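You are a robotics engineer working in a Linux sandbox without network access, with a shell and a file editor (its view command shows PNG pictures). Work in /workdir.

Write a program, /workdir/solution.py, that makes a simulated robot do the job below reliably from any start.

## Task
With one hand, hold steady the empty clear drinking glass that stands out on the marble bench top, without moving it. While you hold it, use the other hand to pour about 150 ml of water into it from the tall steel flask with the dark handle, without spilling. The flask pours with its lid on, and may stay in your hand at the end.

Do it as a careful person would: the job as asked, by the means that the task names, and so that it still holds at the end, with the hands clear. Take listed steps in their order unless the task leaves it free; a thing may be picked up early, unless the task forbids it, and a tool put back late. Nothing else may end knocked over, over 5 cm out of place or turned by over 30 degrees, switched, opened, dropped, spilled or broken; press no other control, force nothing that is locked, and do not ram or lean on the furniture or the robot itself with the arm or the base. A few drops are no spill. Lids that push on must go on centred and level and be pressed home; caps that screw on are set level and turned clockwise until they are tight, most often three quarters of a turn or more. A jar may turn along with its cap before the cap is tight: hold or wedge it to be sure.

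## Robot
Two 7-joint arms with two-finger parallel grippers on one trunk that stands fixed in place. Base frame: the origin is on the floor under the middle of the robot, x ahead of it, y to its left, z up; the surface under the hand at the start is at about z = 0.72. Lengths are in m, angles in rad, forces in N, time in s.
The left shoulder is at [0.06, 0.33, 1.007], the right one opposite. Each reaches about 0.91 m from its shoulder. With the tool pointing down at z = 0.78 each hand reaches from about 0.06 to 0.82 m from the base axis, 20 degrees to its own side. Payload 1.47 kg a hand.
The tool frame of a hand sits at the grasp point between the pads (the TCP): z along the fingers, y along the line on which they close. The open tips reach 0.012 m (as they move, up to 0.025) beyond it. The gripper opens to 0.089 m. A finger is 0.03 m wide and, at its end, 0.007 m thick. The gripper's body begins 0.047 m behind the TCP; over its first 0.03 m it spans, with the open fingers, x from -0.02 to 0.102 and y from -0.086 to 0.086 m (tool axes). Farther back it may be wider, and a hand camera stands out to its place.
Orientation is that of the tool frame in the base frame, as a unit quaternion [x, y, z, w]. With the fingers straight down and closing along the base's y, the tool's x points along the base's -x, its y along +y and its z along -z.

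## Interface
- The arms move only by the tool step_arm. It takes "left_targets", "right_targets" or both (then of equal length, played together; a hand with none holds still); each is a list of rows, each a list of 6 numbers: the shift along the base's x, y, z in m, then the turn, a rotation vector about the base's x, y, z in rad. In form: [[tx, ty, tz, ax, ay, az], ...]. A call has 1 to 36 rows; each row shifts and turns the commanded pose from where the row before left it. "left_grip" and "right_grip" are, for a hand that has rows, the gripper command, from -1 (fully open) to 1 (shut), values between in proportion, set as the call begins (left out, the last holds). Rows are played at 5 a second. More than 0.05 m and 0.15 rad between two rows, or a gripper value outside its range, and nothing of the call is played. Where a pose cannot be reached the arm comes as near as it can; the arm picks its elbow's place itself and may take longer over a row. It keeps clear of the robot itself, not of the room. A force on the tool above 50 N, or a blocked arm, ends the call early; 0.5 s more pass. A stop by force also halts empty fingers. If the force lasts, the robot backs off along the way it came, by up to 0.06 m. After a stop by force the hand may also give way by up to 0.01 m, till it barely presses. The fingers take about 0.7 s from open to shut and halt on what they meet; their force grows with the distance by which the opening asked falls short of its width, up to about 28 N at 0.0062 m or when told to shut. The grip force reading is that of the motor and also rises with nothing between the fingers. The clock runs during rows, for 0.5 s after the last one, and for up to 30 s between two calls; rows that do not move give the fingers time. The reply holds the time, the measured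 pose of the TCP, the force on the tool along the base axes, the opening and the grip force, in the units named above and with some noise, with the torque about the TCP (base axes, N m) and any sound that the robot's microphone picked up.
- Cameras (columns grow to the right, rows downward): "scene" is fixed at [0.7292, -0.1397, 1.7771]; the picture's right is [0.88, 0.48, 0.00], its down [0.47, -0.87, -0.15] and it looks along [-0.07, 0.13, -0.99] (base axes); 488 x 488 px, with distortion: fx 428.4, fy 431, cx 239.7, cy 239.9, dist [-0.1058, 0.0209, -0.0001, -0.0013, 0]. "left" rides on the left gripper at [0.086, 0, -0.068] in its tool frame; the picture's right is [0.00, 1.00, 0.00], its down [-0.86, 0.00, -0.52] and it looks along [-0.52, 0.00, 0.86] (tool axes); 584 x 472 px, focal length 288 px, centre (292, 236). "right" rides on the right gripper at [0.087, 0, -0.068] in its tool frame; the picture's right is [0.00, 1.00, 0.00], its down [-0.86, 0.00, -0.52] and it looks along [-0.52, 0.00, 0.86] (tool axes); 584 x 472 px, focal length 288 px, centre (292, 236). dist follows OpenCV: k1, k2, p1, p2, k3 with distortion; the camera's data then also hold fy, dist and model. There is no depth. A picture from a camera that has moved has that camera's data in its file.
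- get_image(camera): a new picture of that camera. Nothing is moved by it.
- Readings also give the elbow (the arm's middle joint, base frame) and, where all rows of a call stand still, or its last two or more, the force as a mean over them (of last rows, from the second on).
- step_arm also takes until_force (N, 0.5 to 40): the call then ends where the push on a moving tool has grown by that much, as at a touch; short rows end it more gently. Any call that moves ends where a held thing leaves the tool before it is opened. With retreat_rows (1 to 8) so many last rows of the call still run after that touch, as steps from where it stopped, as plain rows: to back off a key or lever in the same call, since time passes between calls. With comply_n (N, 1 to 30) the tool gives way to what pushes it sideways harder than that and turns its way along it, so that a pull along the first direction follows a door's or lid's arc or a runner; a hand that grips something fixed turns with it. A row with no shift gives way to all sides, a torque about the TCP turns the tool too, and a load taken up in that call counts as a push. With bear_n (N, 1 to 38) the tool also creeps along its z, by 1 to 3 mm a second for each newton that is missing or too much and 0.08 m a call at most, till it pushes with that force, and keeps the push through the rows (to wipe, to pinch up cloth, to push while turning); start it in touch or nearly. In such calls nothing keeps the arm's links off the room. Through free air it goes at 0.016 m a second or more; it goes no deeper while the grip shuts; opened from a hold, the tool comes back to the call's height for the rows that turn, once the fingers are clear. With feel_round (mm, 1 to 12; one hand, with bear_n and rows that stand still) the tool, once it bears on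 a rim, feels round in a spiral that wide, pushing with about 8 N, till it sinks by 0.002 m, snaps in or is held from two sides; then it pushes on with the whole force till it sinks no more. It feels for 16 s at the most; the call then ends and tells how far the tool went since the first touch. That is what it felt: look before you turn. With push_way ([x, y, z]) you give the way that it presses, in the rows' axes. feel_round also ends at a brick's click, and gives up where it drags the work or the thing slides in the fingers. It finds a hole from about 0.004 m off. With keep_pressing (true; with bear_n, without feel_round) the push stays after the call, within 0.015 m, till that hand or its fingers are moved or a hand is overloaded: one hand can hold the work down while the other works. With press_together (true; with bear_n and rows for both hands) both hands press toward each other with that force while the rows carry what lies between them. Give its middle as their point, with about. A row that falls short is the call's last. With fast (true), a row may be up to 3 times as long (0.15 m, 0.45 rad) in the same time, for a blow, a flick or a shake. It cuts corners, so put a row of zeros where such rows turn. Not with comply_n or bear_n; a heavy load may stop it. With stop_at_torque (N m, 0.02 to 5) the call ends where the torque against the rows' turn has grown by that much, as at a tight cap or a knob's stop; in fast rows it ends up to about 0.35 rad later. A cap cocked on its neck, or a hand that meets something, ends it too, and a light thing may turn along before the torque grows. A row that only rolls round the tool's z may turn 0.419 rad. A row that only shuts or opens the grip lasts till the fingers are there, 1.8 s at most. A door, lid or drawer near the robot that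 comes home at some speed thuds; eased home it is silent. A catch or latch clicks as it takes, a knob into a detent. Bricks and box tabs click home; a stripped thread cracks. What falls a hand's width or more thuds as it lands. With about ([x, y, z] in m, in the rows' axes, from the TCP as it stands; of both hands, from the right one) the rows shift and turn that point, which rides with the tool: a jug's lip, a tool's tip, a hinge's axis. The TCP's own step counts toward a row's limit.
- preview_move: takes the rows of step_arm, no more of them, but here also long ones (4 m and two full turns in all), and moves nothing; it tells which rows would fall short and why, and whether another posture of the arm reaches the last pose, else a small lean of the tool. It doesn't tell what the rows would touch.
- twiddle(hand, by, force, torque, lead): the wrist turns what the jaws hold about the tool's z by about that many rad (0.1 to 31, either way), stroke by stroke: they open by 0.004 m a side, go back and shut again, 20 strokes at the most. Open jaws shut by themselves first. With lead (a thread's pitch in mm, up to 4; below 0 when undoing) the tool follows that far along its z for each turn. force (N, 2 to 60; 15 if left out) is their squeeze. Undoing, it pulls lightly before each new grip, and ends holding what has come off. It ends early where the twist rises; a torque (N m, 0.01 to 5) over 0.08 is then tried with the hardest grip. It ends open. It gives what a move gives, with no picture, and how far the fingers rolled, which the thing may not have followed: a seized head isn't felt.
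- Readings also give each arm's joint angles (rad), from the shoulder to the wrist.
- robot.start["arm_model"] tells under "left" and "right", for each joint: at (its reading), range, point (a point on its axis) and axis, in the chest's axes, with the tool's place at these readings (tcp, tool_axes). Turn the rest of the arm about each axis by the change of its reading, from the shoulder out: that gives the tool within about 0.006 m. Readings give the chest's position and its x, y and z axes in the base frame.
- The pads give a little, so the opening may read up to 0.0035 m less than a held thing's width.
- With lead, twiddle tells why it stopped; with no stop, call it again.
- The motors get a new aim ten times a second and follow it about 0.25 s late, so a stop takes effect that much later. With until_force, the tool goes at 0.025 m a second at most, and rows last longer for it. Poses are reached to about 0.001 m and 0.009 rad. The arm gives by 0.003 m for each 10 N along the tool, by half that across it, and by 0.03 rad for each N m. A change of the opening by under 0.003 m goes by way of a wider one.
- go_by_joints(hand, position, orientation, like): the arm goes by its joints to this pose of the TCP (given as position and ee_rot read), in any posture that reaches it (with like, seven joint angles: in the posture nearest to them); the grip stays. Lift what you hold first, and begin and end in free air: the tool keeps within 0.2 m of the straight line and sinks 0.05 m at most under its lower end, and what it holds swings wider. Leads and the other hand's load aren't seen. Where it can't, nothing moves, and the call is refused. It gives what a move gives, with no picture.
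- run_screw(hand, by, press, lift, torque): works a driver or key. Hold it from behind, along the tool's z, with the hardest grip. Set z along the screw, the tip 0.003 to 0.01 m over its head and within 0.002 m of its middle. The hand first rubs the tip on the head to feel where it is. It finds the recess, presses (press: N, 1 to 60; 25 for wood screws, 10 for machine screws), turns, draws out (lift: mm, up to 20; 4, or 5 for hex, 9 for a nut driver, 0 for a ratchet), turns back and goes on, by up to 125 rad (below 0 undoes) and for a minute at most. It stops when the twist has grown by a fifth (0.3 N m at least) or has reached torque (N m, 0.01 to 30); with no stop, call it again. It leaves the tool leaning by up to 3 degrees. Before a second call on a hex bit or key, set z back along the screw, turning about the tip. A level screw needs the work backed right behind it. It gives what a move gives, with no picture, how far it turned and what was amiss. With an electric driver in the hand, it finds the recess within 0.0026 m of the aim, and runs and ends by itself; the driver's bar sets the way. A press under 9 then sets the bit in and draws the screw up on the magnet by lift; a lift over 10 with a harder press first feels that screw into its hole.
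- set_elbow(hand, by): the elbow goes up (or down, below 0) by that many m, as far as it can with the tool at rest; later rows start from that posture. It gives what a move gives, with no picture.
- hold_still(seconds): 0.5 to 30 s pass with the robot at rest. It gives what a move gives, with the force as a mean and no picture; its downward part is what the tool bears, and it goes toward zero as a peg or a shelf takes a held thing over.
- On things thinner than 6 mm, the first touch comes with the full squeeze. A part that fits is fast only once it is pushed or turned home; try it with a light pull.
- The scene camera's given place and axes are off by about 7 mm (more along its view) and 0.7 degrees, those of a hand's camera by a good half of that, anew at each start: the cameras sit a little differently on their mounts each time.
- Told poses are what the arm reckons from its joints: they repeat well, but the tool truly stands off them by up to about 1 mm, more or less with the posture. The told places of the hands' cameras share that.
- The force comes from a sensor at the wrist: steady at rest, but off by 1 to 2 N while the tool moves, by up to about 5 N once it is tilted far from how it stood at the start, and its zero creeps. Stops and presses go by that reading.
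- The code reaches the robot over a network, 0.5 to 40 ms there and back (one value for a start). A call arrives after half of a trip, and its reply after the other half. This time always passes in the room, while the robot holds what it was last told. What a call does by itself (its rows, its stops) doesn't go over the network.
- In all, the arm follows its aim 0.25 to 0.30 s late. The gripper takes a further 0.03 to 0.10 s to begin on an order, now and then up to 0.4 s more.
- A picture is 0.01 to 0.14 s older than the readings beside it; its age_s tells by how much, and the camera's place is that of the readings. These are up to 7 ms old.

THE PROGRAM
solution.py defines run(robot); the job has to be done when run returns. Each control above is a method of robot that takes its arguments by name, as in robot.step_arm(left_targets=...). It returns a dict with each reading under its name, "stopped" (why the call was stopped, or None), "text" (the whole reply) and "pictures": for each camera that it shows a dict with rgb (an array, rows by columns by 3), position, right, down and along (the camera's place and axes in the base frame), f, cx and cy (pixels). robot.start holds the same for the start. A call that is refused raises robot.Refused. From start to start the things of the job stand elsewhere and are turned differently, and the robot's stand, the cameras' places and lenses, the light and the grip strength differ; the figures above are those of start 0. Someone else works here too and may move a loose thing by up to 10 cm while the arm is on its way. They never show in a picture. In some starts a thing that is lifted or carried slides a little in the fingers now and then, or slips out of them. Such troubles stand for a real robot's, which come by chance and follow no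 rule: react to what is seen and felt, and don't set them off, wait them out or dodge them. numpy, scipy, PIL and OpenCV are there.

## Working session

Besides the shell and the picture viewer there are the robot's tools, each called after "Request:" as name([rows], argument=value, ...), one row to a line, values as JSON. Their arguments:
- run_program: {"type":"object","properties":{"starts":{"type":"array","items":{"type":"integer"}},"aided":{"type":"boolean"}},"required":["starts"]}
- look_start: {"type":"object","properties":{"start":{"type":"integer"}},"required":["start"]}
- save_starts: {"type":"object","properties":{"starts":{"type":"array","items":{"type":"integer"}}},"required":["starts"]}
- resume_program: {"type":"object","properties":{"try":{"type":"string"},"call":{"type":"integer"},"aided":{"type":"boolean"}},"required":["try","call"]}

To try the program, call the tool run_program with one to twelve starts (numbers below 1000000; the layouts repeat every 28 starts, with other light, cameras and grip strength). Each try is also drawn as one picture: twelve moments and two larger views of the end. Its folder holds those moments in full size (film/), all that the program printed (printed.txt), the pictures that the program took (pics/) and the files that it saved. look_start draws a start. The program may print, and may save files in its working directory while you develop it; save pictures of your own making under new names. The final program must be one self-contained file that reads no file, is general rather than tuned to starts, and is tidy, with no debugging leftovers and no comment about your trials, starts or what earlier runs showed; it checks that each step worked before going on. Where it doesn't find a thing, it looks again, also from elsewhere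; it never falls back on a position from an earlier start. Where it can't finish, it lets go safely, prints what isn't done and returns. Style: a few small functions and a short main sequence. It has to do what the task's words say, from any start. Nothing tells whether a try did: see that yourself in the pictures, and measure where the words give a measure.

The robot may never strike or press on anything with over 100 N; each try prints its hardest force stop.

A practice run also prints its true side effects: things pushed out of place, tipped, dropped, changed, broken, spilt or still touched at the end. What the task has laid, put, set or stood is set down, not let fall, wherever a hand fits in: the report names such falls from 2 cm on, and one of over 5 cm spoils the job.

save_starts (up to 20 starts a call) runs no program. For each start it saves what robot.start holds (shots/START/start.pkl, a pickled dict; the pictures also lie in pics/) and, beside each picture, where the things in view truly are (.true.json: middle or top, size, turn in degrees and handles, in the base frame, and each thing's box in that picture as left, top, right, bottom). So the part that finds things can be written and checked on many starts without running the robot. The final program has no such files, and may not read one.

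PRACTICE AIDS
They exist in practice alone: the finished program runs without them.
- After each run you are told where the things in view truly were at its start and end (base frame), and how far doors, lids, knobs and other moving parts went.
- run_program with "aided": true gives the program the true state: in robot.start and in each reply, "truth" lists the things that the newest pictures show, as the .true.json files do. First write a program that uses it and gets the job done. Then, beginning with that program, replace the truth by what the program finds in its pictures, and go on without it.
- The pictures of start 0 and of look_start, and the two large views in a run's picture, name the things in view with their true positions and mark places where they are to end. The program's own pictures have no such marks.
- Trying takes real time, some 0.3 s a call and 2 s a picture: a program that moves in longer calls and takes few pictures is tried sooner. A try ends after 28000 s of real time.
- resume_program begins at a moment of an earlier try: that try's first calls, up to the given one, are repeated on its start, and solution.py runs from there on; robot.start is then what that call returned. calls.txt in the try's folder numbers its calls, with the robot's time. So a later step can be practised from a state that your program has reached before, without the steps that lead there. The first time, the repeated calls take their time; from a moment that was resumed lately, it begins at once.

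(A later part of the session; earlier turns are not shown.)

Request:
run_program(starts=[81,84,86,88,90,95])

```text
start 81: the program ran to its end; ended at 1138 s after 454 calls; force stops 0; side effects: none; picture: runs/024_start81/film.png
truly, at the start (base frame, m): drinking glass middle [0.686, 0.057, 0.79], turned -90.0 degrees; steel flask middle [0.624, -0.198, 0.866], turned 137.0 degrees; flask lid middle [0.635, -0.208, 1.012], turned 137.0 degrees
truly, at the end (base frame, m): drinking glass middle [0.686, 0.057, 0.79], turned -90.0 degrees; steel flask middle [0.624, -0.198, 0.866], turned 137.0 degrees; flask lid middle [0.635, -0.208, 1.012], turned 137.0 degrees
truly, parts that move: right dressing table drawer slides from 0 (shut) to 280 (open) mm: 0 at the start, 0 to 0 on the way, 0 at the end; red key of the remote control slides from 0 (shut) to 1 (open) mm: -0 at the start, -0 to -0 on the way, -0 at the end
 FAKE blind scene flask
[671] survey left flask True (0.638,-0.213,0.720,y-104,t0.0)
[703] confirm flask 0 False (0.638,-0.213,0.720,y-104,t0.0) m0.46
[711] FAKE blind scene flask
[716] survey left flask True (0.638,-0.213,0.720,y-104,t0.0)
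[742] confirm flask 0 False (0.638,-0.213,0.720,y-104,t0.0) m0.44
[750] FAKE blind scene flask
[756] survey left flask True (0.636,-0.213,0.720,y-104,t0.0)
[772] confirm flask 0 False (0.636,-0.213,0.720,y-104,t0.0) m0.44
[772] Trouble: the flask could not be fetched.
[780] FAKE blind scene flask
[785] survey left flask True (0.638,-0.213,0.720,y-105,t0.0)
[801] confirm flask 0 False (0.638,-0.213,0.720,y-105,t0.0) m0.42
[810] FAKE blind scene flask
[814] survey left flask True (0.637,-0.213,0.720,y-104,t0.0)
[831] confirm flask 0 False (0.637,-0.213,0.720,y-104,t0.0) m0.41
[839] FAKE blind scene flask
[844] survey left flask True (0.637,-0.210,0.720,y-104,t0.0)
[862] confirm flask 0 False (0.637,-0.210,0.720,y-104,t0.0) m0.41
[870] FAKE blind scene flask
[875] survey left flask True (0.637,-0.214,0.720,y-105,t0.0)
[892] confirm flask 0 False (0.637,-0.214,0.720,y-105,t0.0) m0.45
[900] FAKE blind scene flask
[904] survey left flask True (0.638,-0.213,0.720,y-104,t0.0)
[921] confirm flask 0 False (0.638,-0.213,0.720,y-104,t0.0) m0.43
[930] FAKE blind scene flask
[935] survey left flask True (0.639,-0.212,0.720,y-104,t0.0)
[954] confirm flask 0 False (0.639,-0.212,0.720,y-104,t0.0) m0.43
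[962] FAKE blind scene flask
[968] survey left flask True (0.638,-0.213,0.720,y-104,t0.0)
[989] confirm flask 0 False (0.638,-0.213,0.720,y-104,t0.0) m0.43
[998] FAKE blind scene flask
[1003] survey left flask True (0.638,-0.213,0.720,y-105,t0.0)
[1020] confirm flask 0 False (0.638,-0.213,0.720,y-105,t0.0) m0.44
[1028] FAKE blind scene flask
[1034] survey left flask True (0.638,-0.213,0.720,y-104,t0.0)
[1052] confirm flask 0 False (0.638,-0.213,0.720,y-104,t0.0) m0.42
[1059] FAKE blind scene flask
[1064] survey left flask True (0.635,-0.210,0.720,y-104,t0.0)
[1082] confirm flask 0 False (0.635,-0.210,0.720,y-104,t0.0) m0.43
[1090] FAKE blind scene flask
[1095] survey left flask True (0.636,-0.214,0.720,y-104,t0.0)
[1111] confirm flask 0 False (0.636,-0.214,0.720,y-104,t0.0) m0.70
[1117] FAKE blind scene flask
[1122] survey left flask True (0.638,-0.214,0.720,y-105,t0.0)
[1138] confirm flask 0 False (0.638,-0.214,0.720,y-105,t0.0) m0.44
[1138] Trouble: the flask could not be fetched.
[1138] Not done: only about 0 of the 150 ml are poured.

start 84: the program ran to its end; ended at 424 s after 251 calls; force stops 0; side effects: none; picture: runs/024_start84/film.png
truly, at the start (base frame, m): drinking glass middle [0.855, 0.081, 0.79], turned -90.0 degrees; steel flask middle [0.749, -0.169, 0.866], turned -107.0 degrees; flask lid middle [0.754, -0.154, 1.012], turned -107.0 degrees
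truly, at the end (base frame, m): drinking glass middle [0.855, 0.082, 0.79], turned -90.0 degrees; steel flask middle [0.747, -0.208, 0.866], turned -107.0 degrees; flask lid middle [0.751, -0.193, 1.012], turned -107.0 degrees; white tray middle [0.866, 0.088, 0.729], turned -90.0 degrees
[6] FAKE flask [-0.062 -0.031  0.   ]
[20] confirm flask 0 False (0.685,-0.186,0.720,y-108,t0.0) m0.11
[28] FAKE blind scene flask
[33] survey left flask True (0.756,-0.153,0.720,y-107,t0.0)
[78] FAKE glass [0.026 0.09  0.   ]
[102] confirm glass 1 False (0.877,0.165,0.724,y-0,t0.0) m0.46
[105] backed out glass True
[111] FAKE blind scene glass
[115] survey left glass True (0.860,0.082,0.724,y-0,t0.0)
[209] Trouble: FAKE slip at 84.
[424] Poured about 142 ml.
worst miss 3; plans: Fetchr0.89 Fetchr0.73 Fetchr0.76

start 86: the program ran to its end; ended at 205 s after 118 calls; force stops 0; side effects: none; picture: runs/024_start86/film.png
truly, at the start (base frame, m): drinking glass middle [0.786, 0.131, 0.79], turned -90.0 degrees; steel flask middle [0.758, -0.174, 0.866], turned -148.0 degrees; flask lid middle [0.771, -0.166, 1.012], turned -148.0 degrees
truly, at the end (base frame, m): drinking glass middle [0.785, 0.13, 0.79], turned -91.0 degrees; steel flask middle [0.729, -0.29, 0.866], turned -151.0 degrees; flask lid middle [0.743, -0.282, 1.012], turned -151.0 degrees; white tray middle [0.797, 0.138, 0.729], turned -90.0 degrees
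[6] FAKE flask [-0.019 -0.05   0.   ]
[51] FAKE glass [-0.029 -0.094  0.   ]
[76] confirm glass 1 False (0.762,0.036,0.724,y-0,t0.0) m0.42
[79] backed out glass True
[193] slide 18.2 m1.09 w 0.0101
[205] Poured about 148 ml.
worst miss 3; plans: Fetchr0.65

start 88: the program ran to its end; ended at 1095 s after 355 calls; force stops 0; side effects: none; picture: runs/024_start88/film.png
truly, at the start (base frame, m): drinking glass middle [0.511, 0.081, 0.79], turned -90.0 degrees; steel flask middle [0.663, -0.286, 0.866], turned -177.0 degrees; flask lid middle [0.679, -0.285, 1.012], turned -177.0 degrees
truly, at the end (base frame, m): drinking glass middle [0.511, 0.081, 0.79], turned -90.0 degrees; steel flask middle [0.663, -0.286, 0.866], turned -177.0 degrees; flask lid middle [0.679, -0.285, 1.012], turned -177.0 degrees

[643] confirm flask 0 False (0.678,-0.282,0.720,y-127,t0.0) m0.68
[650] FAKE blind scene flask
[655] survey left flask True (0.677,-0.280,0.720,y-122,t0.0)
[672] confirm flask 0 False (0.677,-0.280,0.720,y-122,t0.0) m0.70
[680] FAKE blind scene flask
[685] survey left flask True (0.678,-0.282,0.720,y-127,t0.0)
[701] confirm flask 0 False (0.678,-0.282,0.720,y-127,t0.0) m0.68
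[708] FAKE blind scene flask
[714] survey left flask True (0.678,-0.282,0.720,y-122,t0.0)
[730] confirm flask 0 False (0.678,-0.282,0.720,y-122,t0.0) m0.70
[730] Trouble: the flask could not be fetched.
[738] FAKE blind scene flask
[743] survey left flask True (0.678,-0.282,0.720,y-122,t0.0)
[759] confirm flask 0 False (0.678,-0.282,0.720,y-122,t0.0) m0.68
[766] FAKE blind scene flask
[771] survey left flask True (0.678,-0.282,0.720,y-122,t0.0)
[787] confirm flask 0 False (0.678,-0.282,0.720,y-122,t0.0) m0.69
[795] FAKE blind scene flask
[800] survey left flask True (0.679,-0.282,0.720,y-128,t0.0)
[815] confirm flask 0 False (0.679,-0.282,0.720,y-128,t0.0) m0.67
[822] FAKE blind scene flask
[827] survey left flask True (0.677,-0.281,0.720,y-128,t0.0)
[843] confirm flask 0 False (0.677,-0.281,0.720,y-128,t0.0) m0.69
[850] FAKE blind scene flask
[856] survey left flask True (0.677,-0.281,0.720,y-127,t0.0)
[873] confirm flask 0 False (0.677,-0.281,0.720,y-127,t0.0) m0.68
[880] FAKE blind scene flask
[885] survey left flask True (0.677,-0.282,0.720,y44,t0.0)
[928] FAKE blind scene flask
[933] survey left flask True (0.679,-0.282,0.720,y-127,t0.0)
[949] confirm flask 0 False (0.679,-0.282,0.720,y-127,t0.0) m0.67
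[957] FAKE blind scene flask
[962] survey left flask True (0.678,-0.282,0.720,y-127,t0.0)
[978] confirm flask 0 False (0.678,-0.282,0.720,y-127,t0.0) m0.66
[985] FAKE blind scene flask
[990] survey left flask True (0.678,-0.282,0.720,y-125,t0.0)
[1007] confirm flask 0 False (0.678,-0.282,0.720,y-125,t0.0) m0.67
[1014] FAKE blind scene flask
[1019] survey left flask True (0.678,-0.282,0.720,y-125,t0.0)
[1036] confirm flask 0 False (0.678,-0.282,0.720,y-125,t0.0) m0.68
[1045] FAKE blind scene flask
[1050] survey left flask True (0.678,-0.282,0.720,y-122,t0.0)
[1066] confirm flask 0 False (0.678,-0.282,0.720,y-122,t0.0) m0.71
[1073] FAKE blind scene flask
[1078] survey left flask True (0.677,-0.281,0.720,y-107,t0.0)
[1094] confirm flask 0 False (0.677,-0.281,0.720,y-107,t0.0) m0.64
[1094] Trouble: the flask could not be fetched.
[1094] Not done: only about 0 of the 150 ml are poured.

start 90: the program ran to its end; ended at 464 s after 260 calls; force stops 0; side effects: none; picture: runs/024_start90/film.png
truly, at the start (base frame, m): drinking glass middle [0.643, 0.081, 0.79], turned -90.0 degrees; steel flask middle [0.628, -0.168, 0.866], turned 114.0 degrees; flask lid middle [0.634, -0.182, 1.012], turned 114.0 degrees
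truly, at the end (base frame, m): drinking glass middle [0.644, 0.081, 0.79], turned -90.0 degrees; steel flask middle [0.408, -0.441, 0.866], turned 163.0 degrees; flask lid middle [0.423, -0.445, 1.012], turned 163.0 degrees; white tray middle [0.654, 0.088, 0.729], turned -90.0 degrees
[6] FAKE flask [0.02  0.079 0.   ]
[22] confirm flask 0 False (0.653,-0.100,0.720,y113,t0.0) m0.17
[32] FAKE blind scene flask
[36] survey left flask True (0.642,-0.188,0.720,y-102,t0.0)
[52] confirm flask 0 False (0.642,-0.188,0.720,y-102,t0.0) m0.79
[59] FAKE blind scene flask
[63] survey left flask True (0.642,-0.188,0.720,y114,t0.0)
[170] FAKE glass [-0.056 -0.007  0.   ]
[258] Trouble: FAKE slip at 66.
[264] slide 17.0 m1.20 w 0.0101
[464] Poured about 142 ml.
worst miss 3; plans: Shiftr0.71 Fetchr0.64 Shiftr0.59 Fetchr0.71 Fetchr0.57 Fetchr0.57

start 95: the program ran to its end; ended at 442 s after 259 calls; force stops 0; side effects: none; picture: runs/024_start95/film.png
truly, at the start (base frame, m): drinking glass middle [0.718, 0.081, 0.79], turned -90.0 degrees; steel flask middle [0.61, -0.155, 0.866], turned 156.0 degrees; flask lid middle [0.624, -0.161, 1.012], turned 156.0 degrees
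truly, at the end (base frame, m): drinking glass middle [0.718, 0.08, 0.79], turned -90.0 degrees; steel flask middle [0.577, -0.441, 0.866], turned -168.0 degrees; flask lid middle [0.592, -0.437, 1.012], turned -168.0 degrees; white tray middle [0.729, 0.088, 0.729], turned -90.0 degrees
truly, parts that move: right dressing table drawer slides from 0 (shut) to 280 (open) mm: 0 at the start, 0 to 0 on the way, 0 at the end
[6] FAKE flask [ 0.081 -0.058  0.   ]
[19] confirm flask 0 False (0.708,-0.219,0.720,y156,t0.0) m0.14
[23] FAKE blind scene flask
[27] survey left flask True (0.628,-0.160,0.720,y157,t0.0)
[128] FAKE glass [-0.051  0.016  0.   ]
[223] Trouble: FAKE slip at 76.
[333] free way 105 planned 90
[442] Poured about 141 ml.
worst miss 4; plans: Shiftr0.65 Shiftr0.71 Fetchr0.64 Fetchr0.54
```

```bash
cd /workdir/dev; ls; cat mk.sh; wc -l p*.py; cat p1_geom.py
```

```text
a1.py
b0.py
base.py
bot0.py
c1.py
cam.py
data.py
dbg.py
dump.py
e1.py
e2.py
e3.py
e4.py
e5.py
e6.py
e7.py
f1.py
f10.py
f11.py
f12.py
f13.py
f2.py
f3.py
f4.py
f5.py
f6.py
f7.py
f8.py
f9.py
fake.py
g1.py
h1.py
h2.py
h3.py
k1.py
kin.py
last_dev_solution.py
lib.py
list.py
m.png
mk.sh
mont.py
o0.txt
o1.txt
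old
p1_geom.py
p2_plan.py
p3_hand.py
p4_see.py
p5_job.py
prep.py
r1.py
r2.py
r3.py
s1.py
s2.py
s3.py
s4.py
s5.py
sheet0.png
sheet1.png
t1.py
t10.py
t11.py
t12.py
t13.py
t14.py
t15.py
t16.py
t17.py
t18.py
t2.py
t3.py
t4.py
t5.py
t6.py
t7.py
t8.py
t9.py
v018
cat p1_geom.py p2_plan.py p4_see.py p3_hand.py p5_job.py > lib.py
case "$1" in
 dev) cat lib.py dbg.py $2 > ../solution.py;;
 final) cp lib.py ../solution.py;;
esac
  312 p1_geom.py
  187 p2_plan.py
  126 p3_hand.py
  203 p4_see.py
  383 p5_job.py
   22 prep.py
 1233 total
"""Hold the drinking glass with the left hand and pour 150 ml into it from the flask with the right.

The flask is held by the outer bar of its handle, one finger through the loop, so that a roll of the
wrist pours. Where the handle can't be taken that way, the flask is first turned and set down again.
The amount is read from the water level in the left hand's camera.
"""
from collections import namedtuple
from itertools import repeat

import cv2
import numpy as np
from scipy import ndimage
from scipy.spatial.transform import Rotation

DEG = np.pi / 180
UP = np.array([0.0, 0.0, 1.0])
BENCH_Z, TRAY_Z = 0.72, 0.724

# The flask in its own frame: origin under its axis, x toward the handle.
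BODY_RADIUS, LID_RADIUS, LID_TOP = 0.056, 0.058, 0.3115
BAR_X, BAR_THICKNESS = 0.1005, 0.010
SPOUT = np.array([-0.074, 0.0, 0.29])
FLASK_BALLS = np.array([[0, 0, z, 0.062] for z in np.linspace(0.04, 0.28, 6)]
                       + [[0.088, 0, z, 0.026] for z in (0.16, 0.21, 0.265)] + [[-0.06, 0, 0.28, 0.02]])

# The glass in its own frame: origin under its axis.
GLASS_HEIGHT, GLASS_FLOOR, GLASS_WALL, RIM_RADIUS, FOOT_RADIUS = 0.132, 0.012, 0.002, 0.0355, 0.028
GLASS_BALLS = np.array([[0, 0, z, 0.042] for z in (0.03, 0.07, 0.11)])

# Boxes (low corner, high corner) that the arms keep out of, wide enough for any stand of the robot.
ROOM = np.array([
    [[0.18, -2.0, 0.0], [2.0, 0.5, BENCH_Z + 0.005]],  # bench
    [[1.01, -2.0, 0.0], [2.0, 2.0, 3.0]],  # wall
    [[0.44, 0.365, 0.0], [2.0, 2.0, 1.04]],  # dressing table
    [[0.55, 0.5, 0.0], [2.0, 2.0, 3.0]],  # things on it
    [[0.70, -2.0, 0.0], [2.0, -0.51, 0.97]],  # television stand
    [[0.60, -2.0, 0.0], [2.0, -0.60, 0.97]],
    [[0.75, -2.0, 0.0], [2.0, -0.70, 3.0]],  # television
    [[0.40, -2.0, 0.0], [2.0, -0.75, 0.85]],  # cup
    [[-1.0, -0.04, 0.0], [-0.07, 0.04, 3.0]],  # the robot's mast
    [[-1.0, -0.6, 0.0], [0.2, 0.6, 0.75]],  # the robot's plate
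])


class Trouble(Exception):
    """A step did not work."""


# ---------------------------------------------------------------- geometry

def unit(v):
    return np.asarray(v, float) / np.linalg.norm(v, axis=-1, keepdims=True)


def heading(angle):
    return np.array([np.cos(angle), np.sin(angle), 0.0])


def turn(vector):
    return Rotation.from_rotvec(vector).as_matrix()


def rotvec(R):
    return Rotation.from_matrix(R).as_rotvec()


def frame(R, p):
    T = np.eye(4)
    T[:3, :3], T[:3, 3] = R, p
    return T


def standing(x, y, yaw=0.0, z=BENCH_Z):
    return frame(turn(UP * yaw), [x, y, z])


def yaw_of(T):
    return np.arctan2(-T[0, 1], T[1, 1])


def tilt_of(flask):
    return np.arctan2(flask[2, 0], flask[2, 2])


def wrapped(angle):
    return (angle + np.pi) % (2 * np.pi) - np.pi


def placed(T, points):
    return np.asarray(points) @ T[:3, :3].T + T[:3, 3]


def placed_balls(T, balls):
    return np.column_stack([placed(T, balls[:, :3]), balls[:, 3]])


def shifted(T, shift):
    return frame(T[:3, :3], T[:3, 3] + shift)


def backed(T, distance):
    return shifted(T, -distance * T[:3, 2])


def tipped(flask, angle, about):
    """The flask tipped toward its spout round one of its own points."""
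    R = turn([0, -angle, 0])
    return flask @ frame(R, about - R @ about)


def tool_axes(yaw, pitch, camera_up=True):
    z = heading(yaw) * np.cos(pitch) - UP * np.sin(pitch)
    x = (heading(yaw) * np.sin(pitch) + UP * np.cos(pitch)) * (1 if camera_up else -1)
    return np.column_stack([x, np.cross(z, x), z])


def difference(A, B):
    """Shift and rotation vector that take pose A to pose B."""
    return B[:3, 3] - A[:3, 3], rotvec(B[:3, :3] @ A[:3, :3].T)


def near(A, B, distance, angle):
    shift, twist = difference(A, B)
    return np.linalg.norm(shift) < distance and np.linalg.norm(twist) < angle


def densify(poses, step=0.04, angle=0.15):
    dense = [poses[0]]
    for A, B in zip(poses, poses[1:]):
        shift, twist = difference(A, B)
        n = int(max(np.linalg.norm(shift) / step, np.linalg.norm(twist) / angle)) + 1
        dense += [frame(turn(twist * k / n) @ A[:3, :3], A[:3, 3] + shift * k / n) for k in range(1, n + 1)]
    return dense


def ball_gap(balls, others):
    """Least clearance between each set of balls (..., n, 4) and the other balls (m, 4)."""
    if not len(others):
        return np.full(balls.shape[:-2], np.inf)
    apart = np.linalg.norm(balls[..., None, :3] - others[:, :3], axis=-1)
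    return (apart - others[:, 3] - balls[..., None, 3]).min((-2, -1))


def box_gap(balls, boxes):
    centres = balls[..., None, :3]
    outside = np.maximum(boxes[:, 0] - centres, centres - boxes[:, 1]).clip(0)
    return (np.linalg.norm(outside, axis=-1) - balls[..., None, 3]).min((-2, -1))


# ---------------------------------------------------------------- arm model

# Ways along a chain of poses: first and last postures, and the ease (0 to 1) of each, which is the
# least of its margins from joint stops, singularities and obstacles.
Ways = namedtuple("Ways", "first last ease")
GOOD_EASE, FAIR_EASE = 0.7, 0.3


class Arm:
    """Kinematics and clearance of one arm, for many postures (rows of Q) at once."""

    LINKS = 12  # the first balls cover the arm, the rest the gripper
    TOOL_BALLS = np.array([
        [0, 0, -0.247, 0.052], [0, 0, -0.2, 0.045], [0, 0, -0.155, 0.047], [-0.01, 0, -0.105, 0.05],
        [0, 0.03, -0.07, 0.03], [0, -0.03, -0.07, 0.03], [0.09, 0, -0.081, 0.022],
        [0, 0.068, -0.062, 0.02], [0, -0.068, -0.062, 0.02], [0, 0.05, -0.005, 0.02], [0, -0.05, -0.005, 0.02]])

    def __init__(self, start, hand):
        model = start["arm_model"][hand]
        chest = frame(np.array(start["chest axes"]).T, start["chest position"])
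        self.name = hand
        self.zero, self.posture = np.array(model["at"]), np.array(start[f"{hand}_joint angles"])
        self.chance = np.random.default_rng(0)
        self.missed = []  # postures that the arm would not take
        self.low, self.high = np.array(model["range"]).T
        self.points = placed(chest, model["point"])
        self.axes = unit(model["axis"]) @ chest[:3, :3].T
        self.skews = np.array([np.cross(np.eye(3), axis) for axis in self.axes])
        self.tcp = placed(chest, model["tcp"])
        self.tool = turn(rotvec(chest[:3, :3] @ np.array(model["tool_axes"]).T))
        self.column = np.array([[*(self.points[0] - drop * UP), 0.075] for drop in (0, 0.1, 0.2)])

    def forward(self, Q):
        """Place and axes of the tool, and a point and the direction of each joint's axis."""
        R, t = np.tile(np.eye(3), (len(Q), 1, 1)), np.zeros((len(Q), 3))
        points, axes = np.empty((len(Q), 7, 3)), np.empty((len(Q), 7, 3))
        for i, K in enumerate(self.skews):
            points[:, i], axes[:, i] = R @ self.points[i] + t, R @ self.axes[i]
            angle = (Q[:, i] - self.zero[i])[:, None, None]
            R = R @ (np.eye(3) + np.sin(angle) * K + (1 - np.cos(angle)) * (K @ K))
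            t = points[:, i] - R @ self.points[i]
        return R @ self.tcp + t, R @ self.tool, points, axes

    def solve(self, Q, T, rounds):
        """Least-motion steps toward pose T: postures, which of them got there, their distance from a singularity."""
        for k in range(rounds + 1):
            p, R, points, axes = self.forward(Q)
            twist = 0.5 * np.cross(R.transpose(0, 2, 1), T[:3, :3].T).sum(1)
            miss = np.hstack([T[:3, 3] - p, 0.3 * twist])
            J = np.concatenate([np.cross(axes, p[:, None] - points), 0.3 * axes], 2)
            JJ = J.transpose(0, 2, 1) @ J
            if k < rounds:
                dq = (J @ np.linalg.solve(JJ + 3e-4 * np.eye(6), miss[..., None]))[..., 0]
                Q = np.clip(Q + dq / np.maximum(1, np.abs(dq).max(1, keepdims=True) / 0.4), self.low, self.high)
        reached = (np.linalg.norm(miss, axis=1) < 0.002) & (np.einsum("nij,ij->n", R, T[:3, :3]) > 2.9)
        return Q, reached, np.sqrt(np.abs(np.linalg.eigvalsh(JJ)[:, 0]))

    def ways_at(self, T):
        """Ways that begin at pose T, in distinct postures."""
        seeds = self.chance.uniform(np.maximum(self.low, -2.8), np.minimum(self.high, 2.8), (300, 7))
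        Q, reached, _ = self.solve(np.vstack([self.posture, seeds]), T, 30)
        for missed in self.missed:
            reached &= np.abs(Q - missed).max(1) > 0.4
        Q = Q[reached]
        Q = Q[np.unique(np.round(Q / 0.25), axis=0, return_index=True)[1]]
        return Ways(Q, Q, np.ones(len(Q)))

    def way_on(self):
        """The way that begins in the arm's present posture."""
        return Ways(self.posture[None], self.posture[None], np.ones(1))

    def balls(self, Q):
        p, R, points, axes = self.forward(Q)
        shoulder, upper, elbow, wrist = (points[:, i] for i in (1, 2, 3, 4))
        length = ((elbow - wrist) * axes[:, 4]).sum(1, keepdims=True)
        forearm, bulge, neck = length * axes[:, 4], np.sign(length) * axes[:, 3], np.sign(length) * axes[:, 5]
        links = [((shoulder + upper) / 2, 0.06), (upper, 0.06), (elbow - 0.045 * bulge, 0.06), (elbow + 0.05 * bulge, 0.06),
                 (wrist + 0.9 * forearm + 0.04 * bulge, 0.055), (wrist + 0.7 * forearm + 0.015 * bulge, 0.055),
                 (wrist + 0.52 * forearm, 0.05), (wrist + 0.28 * forearm + 0.06 * neck, 0.045),
                 (wrist + 0.055 * neck, 0.05), (wrist - 0.035 * neck, 0.05)]
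        centres = np.concatenate([np.stack([centre for centre, _ in links], 1),
                                  p[:, None] + self.TOOL_BALLS[:, :3] @ R.transpose(0, 2, 1)], 1)
        radii = np.r_[[radius for _, radius in links], self.TOOL_BALLS[:, 3]]
        return np.concatenate([centres, np.broadcast_to(radii[:, None], (len(Q), len(radii), 1))], 2)

    def berth(self, Q):
        """The arm's balls with the room that the robot keeps between its two arms."""
        balls = self.balls(Q)
        balls[:, :self.LINKS, 3] += 0.02
        return balls

    def gap(self, Q, things, handled=()):
        """Clearance from the room, the arm's own body and things; only the gripper may come near what is handled."""
        balls = self.balls(Q)
        hand, upper = balls[:, self.LINKS:, None], balls[:, None, :5]
        folded = (np.linalg.norm(hand[..., :3] - upper[..., :3], axis=3) - hand[..., 3] - upper[..., 3]).min((1, 2))
        return np.minimum.reduce([box_gap(balls, ROOM), ball_gap(balls[:, 6:], self.column), folded,
                                  ball_gap(balls, things), ball_gap(balls[:, :self.LINKS], handled)])

    def follow(self, ways, poses, things, handled, ease=1.0):
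        """Those of the ways that can go on along the poses; `handled` has the balls of the handled thing at each."""
        first, Q, ease = ways.first, ways.last, np.minimum(ways.ease, ease)
        for T, balls in zip(poses, handled):
            if not len(Q):
                break
            Q, reached, agility = self.solve(Q, T, 3)
            stops = np.minimum(Q - self.low, self.high - Q).min(1)
            ease = np.minimum.reduce([ease, stops / 0.4, agility / 0.06, self.gap(Q, things, balls) / 0.03])
            keep = reached & (ease > 0)
            first, Q, ease = first[keep], Q[keep], ease[keep]
        return Ways(first, Q, ease)

    def handiest(self, Q, ease):
        """Index of a posture that is easy and not far from the present one."""
        return np.argmax(np.minimum(ease, GOOD_EASE) - 0.04 * np.linalg.norm(Q - self.posture, axis=1))

    def route(self, goal, things):
        """Closely spaced postures on a clear way to the goal, or None; two random trees grow till they meet."""
        ends = np.array([self.posture, goal])
        need, floor = min(0.04, *self.gap(ends, things)) - 0.004, self.forward(ends)[0][:, 2].min() - 0.1

        def line(a, b):
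            return np.linspace(a, b, int(np.abs(b - a).max() / 0.05) + 2)

        def clear_part(a, b):
            Q = line(a, b)
            return Q[np.logical_and.accumulate((self.gap(Q, things) > need) & (self.forward(Q)[0][:, 2] > floor))]

        def grow(tree, toward):
            branch = min(tree, key=lambda branch: np.linalg.norm(branch[-1] - toward))
            tree.append(branch + [clear_part(branch[-1], toward)[-1]])
            return tree[-1]

        trees, sample = [[[self.posture]], [[goal]]], goal
        for k in range(600):
            grown = grow(trees[k % 2], sample)
            met = grow(trees[1 - k % 2], grown[-1])
            if np.allclose(grown[-1], met[-1]):
                corners = (grown + met[::-1])[::-1 if k % 2 else 1]
                break
            sample = self.chance.normal(self.posture + self.chance.random() * (goal - self.posture), 0.3 + 0.003 * k)
            sample = sample.clip(self.low + 0.2, self.high - 0.2)
        else:
            return None
        Q = np.vstack([line(a, b) for a, b in zip(corners, corners[1:])])
        for _ in range(2):
            lines = []
            while len(Q) > 1:
                end = next((k for k in range(len(Q) - 1, 1, -3) if np.allclose(clear_part(Q[0], Q[k])[-1], Q[k])), 1)
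                lines, Q = lines + [line(Q[0], Q[end])], Q[end:]
            Q = np.vstack(lines)[::-1]
        return Q

    def plain_stretch(self, route):
        """How far the route runs straight in the joints with the tool close to a straight line."""
        places = self.forward(route)[0]
        for end in range(2, len(route)):
            parts = np.linspace(0, 1, end + 1)[:, None]
            if (np.abs(route[0] + parts * (route[end] - route[0]) - route[:end + 1]).max() > 0.06
                    or np.linalg.norm(places[0] + parts * (places[end] - places[0]) - places[:end + 1], axis=1).max() > 0.1
                    or places[:end, 2].min() < min(places[0, 2], places[end, 2]) - 0.02):
                return end - 1
        return len(route) - 1
```

```bash
cd /workdir/dev; cat p4_see.py
```

```text
# ---------------------------------------------------------------- pictures

def blurred(image, sigma):
    return cv2.GaussianBlur(image, (0, 0), sigma)


def sampled(image, pixels):
    return cv2.remap(image, pixels.astype(np.float32), None, cv2.INTER_LINEAR)


class View:
    """A picture, its camera, and the strength and direction of the edges in it."""

    def __init__(self, picture, correction=np.eye(4)):
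        axes = np.column_stack([picture["right"], picture["down"], picture["along"]])
        self.pose = frame(axes, picture["position"]) @ correction
        self.focal = np.array([picture["f"], picture.get("fy", picture["f"])])
        self.centre = np.array([picture["cx"], picture["cy"]]) - 0.5
        self.dist = picture.get("dist", np.zeros(5))
        self.shade = blurred(np.log(np.asarray(picture["rgb"], np.float32) + 12), 0.8)
        down, right = np.gradient(self.shade, axis=(0, 1))
        strength = np.sqrt((right ** 2 + down ** 2).sum(2)) + 1e-6
        doubled = np.dstack([(right ** 2 - down ** 2).sum(2), (2 * right * down).sum(2)])
        self.edges = doubled / (strength * (blurred(strength, 4) + 0.02))[..., None]

    def project(self, points):
        local = (points - self.pose[:3, 3]) @ self.pose[:3, :3]
        x, y = np.moveaxis(local[..., :2] / local[..., 2:].clip(0.01), -1, 0).clip(-1.5, 1.5)
        k1, k2, p1, p2, k3 = self.dist
        r = x * x + y * y
        radial = 1 + r * (k1 + r * (k2 + r * k3))
        return self.centre + self.focal * np.stack([x * radial + 2 * p1 * x * y + p2 * (r + 2 * x * x),
                                                    y * radial + 2 * p2 * x * y + p1 * (r + 2 * y * y)], -1)

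    def eye(self, thing):
        return placed(np.linalg.inv(thing), self.pose[:3, 3])

    def shows(self, points):
        pixels = self.project(points)
        return ((pixels > 2) & (pixels < np.array(self.shade.shape[1::-1]) - 3)).all(-1)

    def ignore(self, balls):
        """Wipe the edges that belong to these things."""
        for ball in balls:
            depth = (ball[:3] - self.pose[:3, 3]) @ self.pose[:3, 2]
            if depth > 2 * ball[3]:
                cv2.circle(self.edges, self.project(ball[:3]).astype(int).tolist(), int(self.focal[0] * ball[3] / depth), 0, -1)

    def matches(self, outlines, edges):
        """How well each outline (m, n, 2, 3) runs along the edges: about 1 if it does, 0 if not."""
        pixels = self.project(outlines)
        x, y = np.moveaxis(pixels[:, :, 1] - pixels[:, :, 0], -1, 0)
        found, length = sampled(edges, pixels.mean(2)), np.hypot(x, y) + 1e-6
        return ((found[..., 0] * (y * y - x * x) - found[..., 1] * 2 * x * y) / length).sum(1) / length.sum(1)


def fit(view, outline, pose, spans, pivot=np.zeros(3)):
    """The pose near the given one in which the outline best matches the picture, and that match.

    `spans` bounds the shift along and the turn about each of the outline's own axes.
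    """
    chance, spans = np.random.default_rng(0), np.asarray(spans, float)
    moves = chance.uniform(-spans, spans, (3000, 6))
    for sigma in (4, 3, 2.2, 1.6, 1.2, 1, 0.8, 0.8):
        R = Rotation.from_rotvec(moves[:, 3:]).as_matrix()
        origins, R = placed(pose, moves[:, :3] + pivot - R @ pivot), pose[:3, :3] @ R
        edges = blurred(view.edges, sigma)
        matches = np.concatenate([view.matches(outline @ R[k:k + 250, None].swapaxes(2, 3) + origins[k:k + 250, None, None], edges)
                                  for k in range(0, len(moves), 250)])
        best = np.argsort(0.08 * ((moves / (spans + 1e-9)) ** 2).sum(1) - matches)[:30]
        parent, ahead, behind = moves[chance.choice(best, (3, 470))]
        children = parent + 0.5 * (ahead - behind) + chance.normal(0, 0.004 * sigma * spans, parent.shape)
        moves = np.vstack([moves[best], children.clip(-spans, spans)])
    return frame(R[best[0]], origins[best[0]]), matches[best[0]]


def locate(view, outline_from, pose, spans, pivot=np.zeros(3)):
    """Fit a thing's outline widely, then closely with the edges that it shows where it was found."""
    for part in (1, 0.2):
        outline = outline_from(view.eye(pose))
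        outline = outline[view.shows(placed(pose, outline[:, 0]))]
        if len(outline) < 30:
            return pose, 0.0
        pose, match = fit(view, outline, pose, part * np.array(spans), pivot)
    return pose, match


# ---------------------------------------------------------------- outlines

def pieces(corners, length):
    """A line through the corners as short pieces (n, 2, 3)."""
    corners = np.asarray(corners, float)
    points = np.vstack([np.linspace(a, b, int(np.linalg.norm(b - a) / length) + 1, endpoint=False)
                        for a, b in zip(corners, corners[1:])] + [corners[-1]])
    return np.stack([points[:-1], points[1:]], 1)


def ring(radius, z, count):
    return pieces([radius * heading(angle) + z * UP for angle in np.linspace(0, 2 * np.pi, count + 1)], radius)


def sides(eye, low, high):
    """The edges that a cone between two rings (radius, z) shows to the eye."""
    grazing = (low[0] + (high[0] - low[0]) * (eye[2] - low[1]) / (high[1] - low[1])) / np.hypot(*eye[:2])
    return [pieces([radius * heading(np.arctan2(eye[1], eye[0]) + side * np.arccos(grazing)) + z * UP for radius, z in (low, high)], 0.004)
            for side in (-1, 1) if grazing < 1]


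PAD = np.vstack([pieces(line, 0.0007) for line in (
    [(0.015, 0.046, 0.0108), (0.015, 0.0515, 0.0108), (0.015, 0.0515, -0.005)],
    [(0.015, 0.0525, -0.007), (0.015, 0.0525, -0.025)],
    [(0.012, 0.0445, 0.0113), (-0.0148, 0.0445, 0.0113), (-0.0148, 0.0445, -0.024)])])
OPEN_FINGERS = np.vstack([PAD, PAD * (1, -1, 1)])
HANDLE = np.vstack([pieces([(x, 0, z) for x, z in line], 0.003) for line in (
    [(0.06, 0.282), (0.093, 0.278), (0.099, 0.274), (0.103, 0.265), (0.105, 0.2), (0.105, 0.153), (0.101, 0.1495), (0.06, 0.151)],
    [(0.061, 0.159), (0.097, 0.159), (0.0965, 0.2), (0.094, 0.2635), (0.061, 0.2675), (0.061, 0.159)])])
LID = np.vstack([ring(LID_RADIUS, LID_TOP, 36), ring(0.033, LID_TOP, 12)])
RIM = ring(RIM_RADIUS - 0.001, GLASS_HEIGHT, 48)


def glass_outline(eye):
    return np.vstack([RIM, ring(FOOT_RADIUS - 0.001, GLASS_FLOOR, 24), *sides(eye, (FOOT_RADIUS, 0), (RIM_RADIUS, GLASS_HEIGHT))])


def flask_outline(eye):
    """The edges of the flask that can be seen from a point in its own frame."""
    faces_eye = np.cross(HANDLE[:, 1] - HANDLE[:, 0], eye - HANDLE[:, 0])[:, 1] < 0
    handle = HANDLE + np.where(faces_eye, -0.0105, 0.0125)[:, None, None] * (0, np.sign(eye[1]), 0)
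    outline = np.vstack([handle, *(ring(LID_RADIUS, z, 72) for z in (LID_TOP, 0.2925, 0.2365)),
                         *sides(eye, (BODY_RADIUS, 0.12), (LID_RADIUS, LID_TOP))])
    x, y, z = np.moveaxis(outline[:, :1] + unit(eye - outline[:, :1]) * np.arange(0.004, 0.17, 0.003)[:, None], -1, 0)
    body = (np.hypot(x, y) < BODY_RADIUS - 0.001) & (z < LID_TOP - 0.001)
    loop = (np.abs(y) < 0.01) & (x > 0) & (x < 0.102) & (z > 0.152) & (z < 0.276) & ((x < 0.06) | (x > 0.098) | (z > 0.269))
    return outline[~(body | loop).any(1)]


# ---------------------------------------------------------------- finding things

def camera_correction(picture, tool):
    """How far a hand's camera sits off its told place, judged by the outline of the open fingers."""
    view = View(picture)
    seen, match = fit(view, OPEN_FINGERS, tool, [0.016, 0.01, 0.02, 0, 0, 0])
    return np.linalg.inv(view.pose) @ tool @ np.linalg.inv(seen) @ view.pose if match > 1.2 else np.eye(4)


def likely_spots(view, outline, z):
    """The spots on the bench at which an outline that is alike from all sides matches best."""
    spots = np.stack(np.meshgrid(np.arange(0.3, 0.98, 0.004), np.arange(-0.55, 0.33, 0.004), z), -1)[:, :, 0]
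    edges = blurred(view.edges, 1.5)
    matches = np.array([view.matches(outline + row[:, None, None], edges) for row in spots])
    peaks = matches == ndimage.maximum_filter(matches, 9)
    return spots[peaks][np.argsort(-matches[peaks])[:3]]


def handle_yaw(view, spot):
    """The heading in which the dark handle and spout stand out from a flask at this spot."""
    dark = [(x, y, 0.275) for x in (0.08, 0.088, 0.096) for y in (-0.006, 0, 0.006)] + [(-0.067, y, 0.288) for y in (-0.006, 0, 0.006)]
    beside = [(x, y, 0.278) for x, y in ((0.09, -0.022), (0.09, 0.022), (0.115, 0))]
    yaws, grey = np.arange(-180, 180, 3) * DEG, view.shade.mean(2)
    dark, beside = (sampled(grey - grey.mean(), view.project(np.array([placed(standing(*spot[:2], yaw), points) for yaw in yaws]))).mean(1)
                    for points in (dark, beside))
    return yaws[np.argmax(0.5 * beside - dark)]


def search_flask(view):
    return max((locate(view, flask_outline, standing(*spot[:2], handle_yaw(view, spot)), [0.006, 0.006, 0, 0, 0, 0.35])
                for spot in likely_spots(view, LID, BENCH_Z)), key=lambda found: found[1])


def search_glass(view):
    return max((locate(view, glass_outline, frame(np.eye(3), spot), [0.004, 0.004, 0, 0, 0, 0])
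                for spot in likely_spots(view, RIM, TRAY_Z)), key=lambda found: found[1])


def slide_of(view, tool, grasp):
    """How far the flask has slid down in the fingers, and how well it matches the picture there."""
    flask, bar = tool @ np.linalg.inv(grasp), np.array([BAR_X, 0, grasp[2, 3]])
    seen, match = locate(view, flask_outline, backed(flask, 0.025), [0.005, 0.01, 0.036, 0.2, 0.15, 0.08], bar + 0.025 * UP)
    return placed(np.linalg.inv(seen) @ flask, bar)[2] - bar[2], match


class Gauge:
    """Reads the water in the glass by the height up to which it looks unlike a first picture."""

    HEIGHTS = np.arange(GLASS_FLOOR, 0.105, 0.0005)
    RADII = FOOT_RADIUS - GLASS_WALL + (RIM_RADIUS - FOOT_RADIUS) * HEIGHTS / GLASS_HEIGHT
    MILLILITRES = 1e6 * np.cumsum(np.pi * RADII ** 2 * 0.0005)

    def __init__(self, view, glass, filled):
        self.first, self.filled, eye = view.shade, filled, view.eye(glass)
        # The upper border of the water is its far edge below the eye and its near edge above it.
        arc = np.array([heading(np.arctan2(eye[1], eye[0]) + angle) for angle in np.linspace(-0.7, 0.7, 50)])
        borders = np.array([np.copysign(radius, z - eye[2]) * arc + z * UP for radius, z in zip(self.RADII, self.HEIGHTS)])
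        self.pixels = view.project(placed(glass, borders[self.MILLILITRES > filled]))

    def millilitres(self, view):
        shade = view.shade - np.median(view.shade - self.first, axis=(0, 1))
        darkest, brightest = (spread(self.first, np.ones((3, 3))) for spread in (cv2.erode, cv2.dilate))
        unlike = np.maximum(darkest - shade, shade - brightest).clip(0).mean(2)
        wet = (np.median(sampled(unlike, self.pixels), axis=1) / 0.035 - 1).clip(-0.7, 1)
        return np.r_[self.filled, self.MILLILITRES[self.MILLILITRES > self.filled]][np.argmax(np.r_[0, np.cumsum(wet)])]
```

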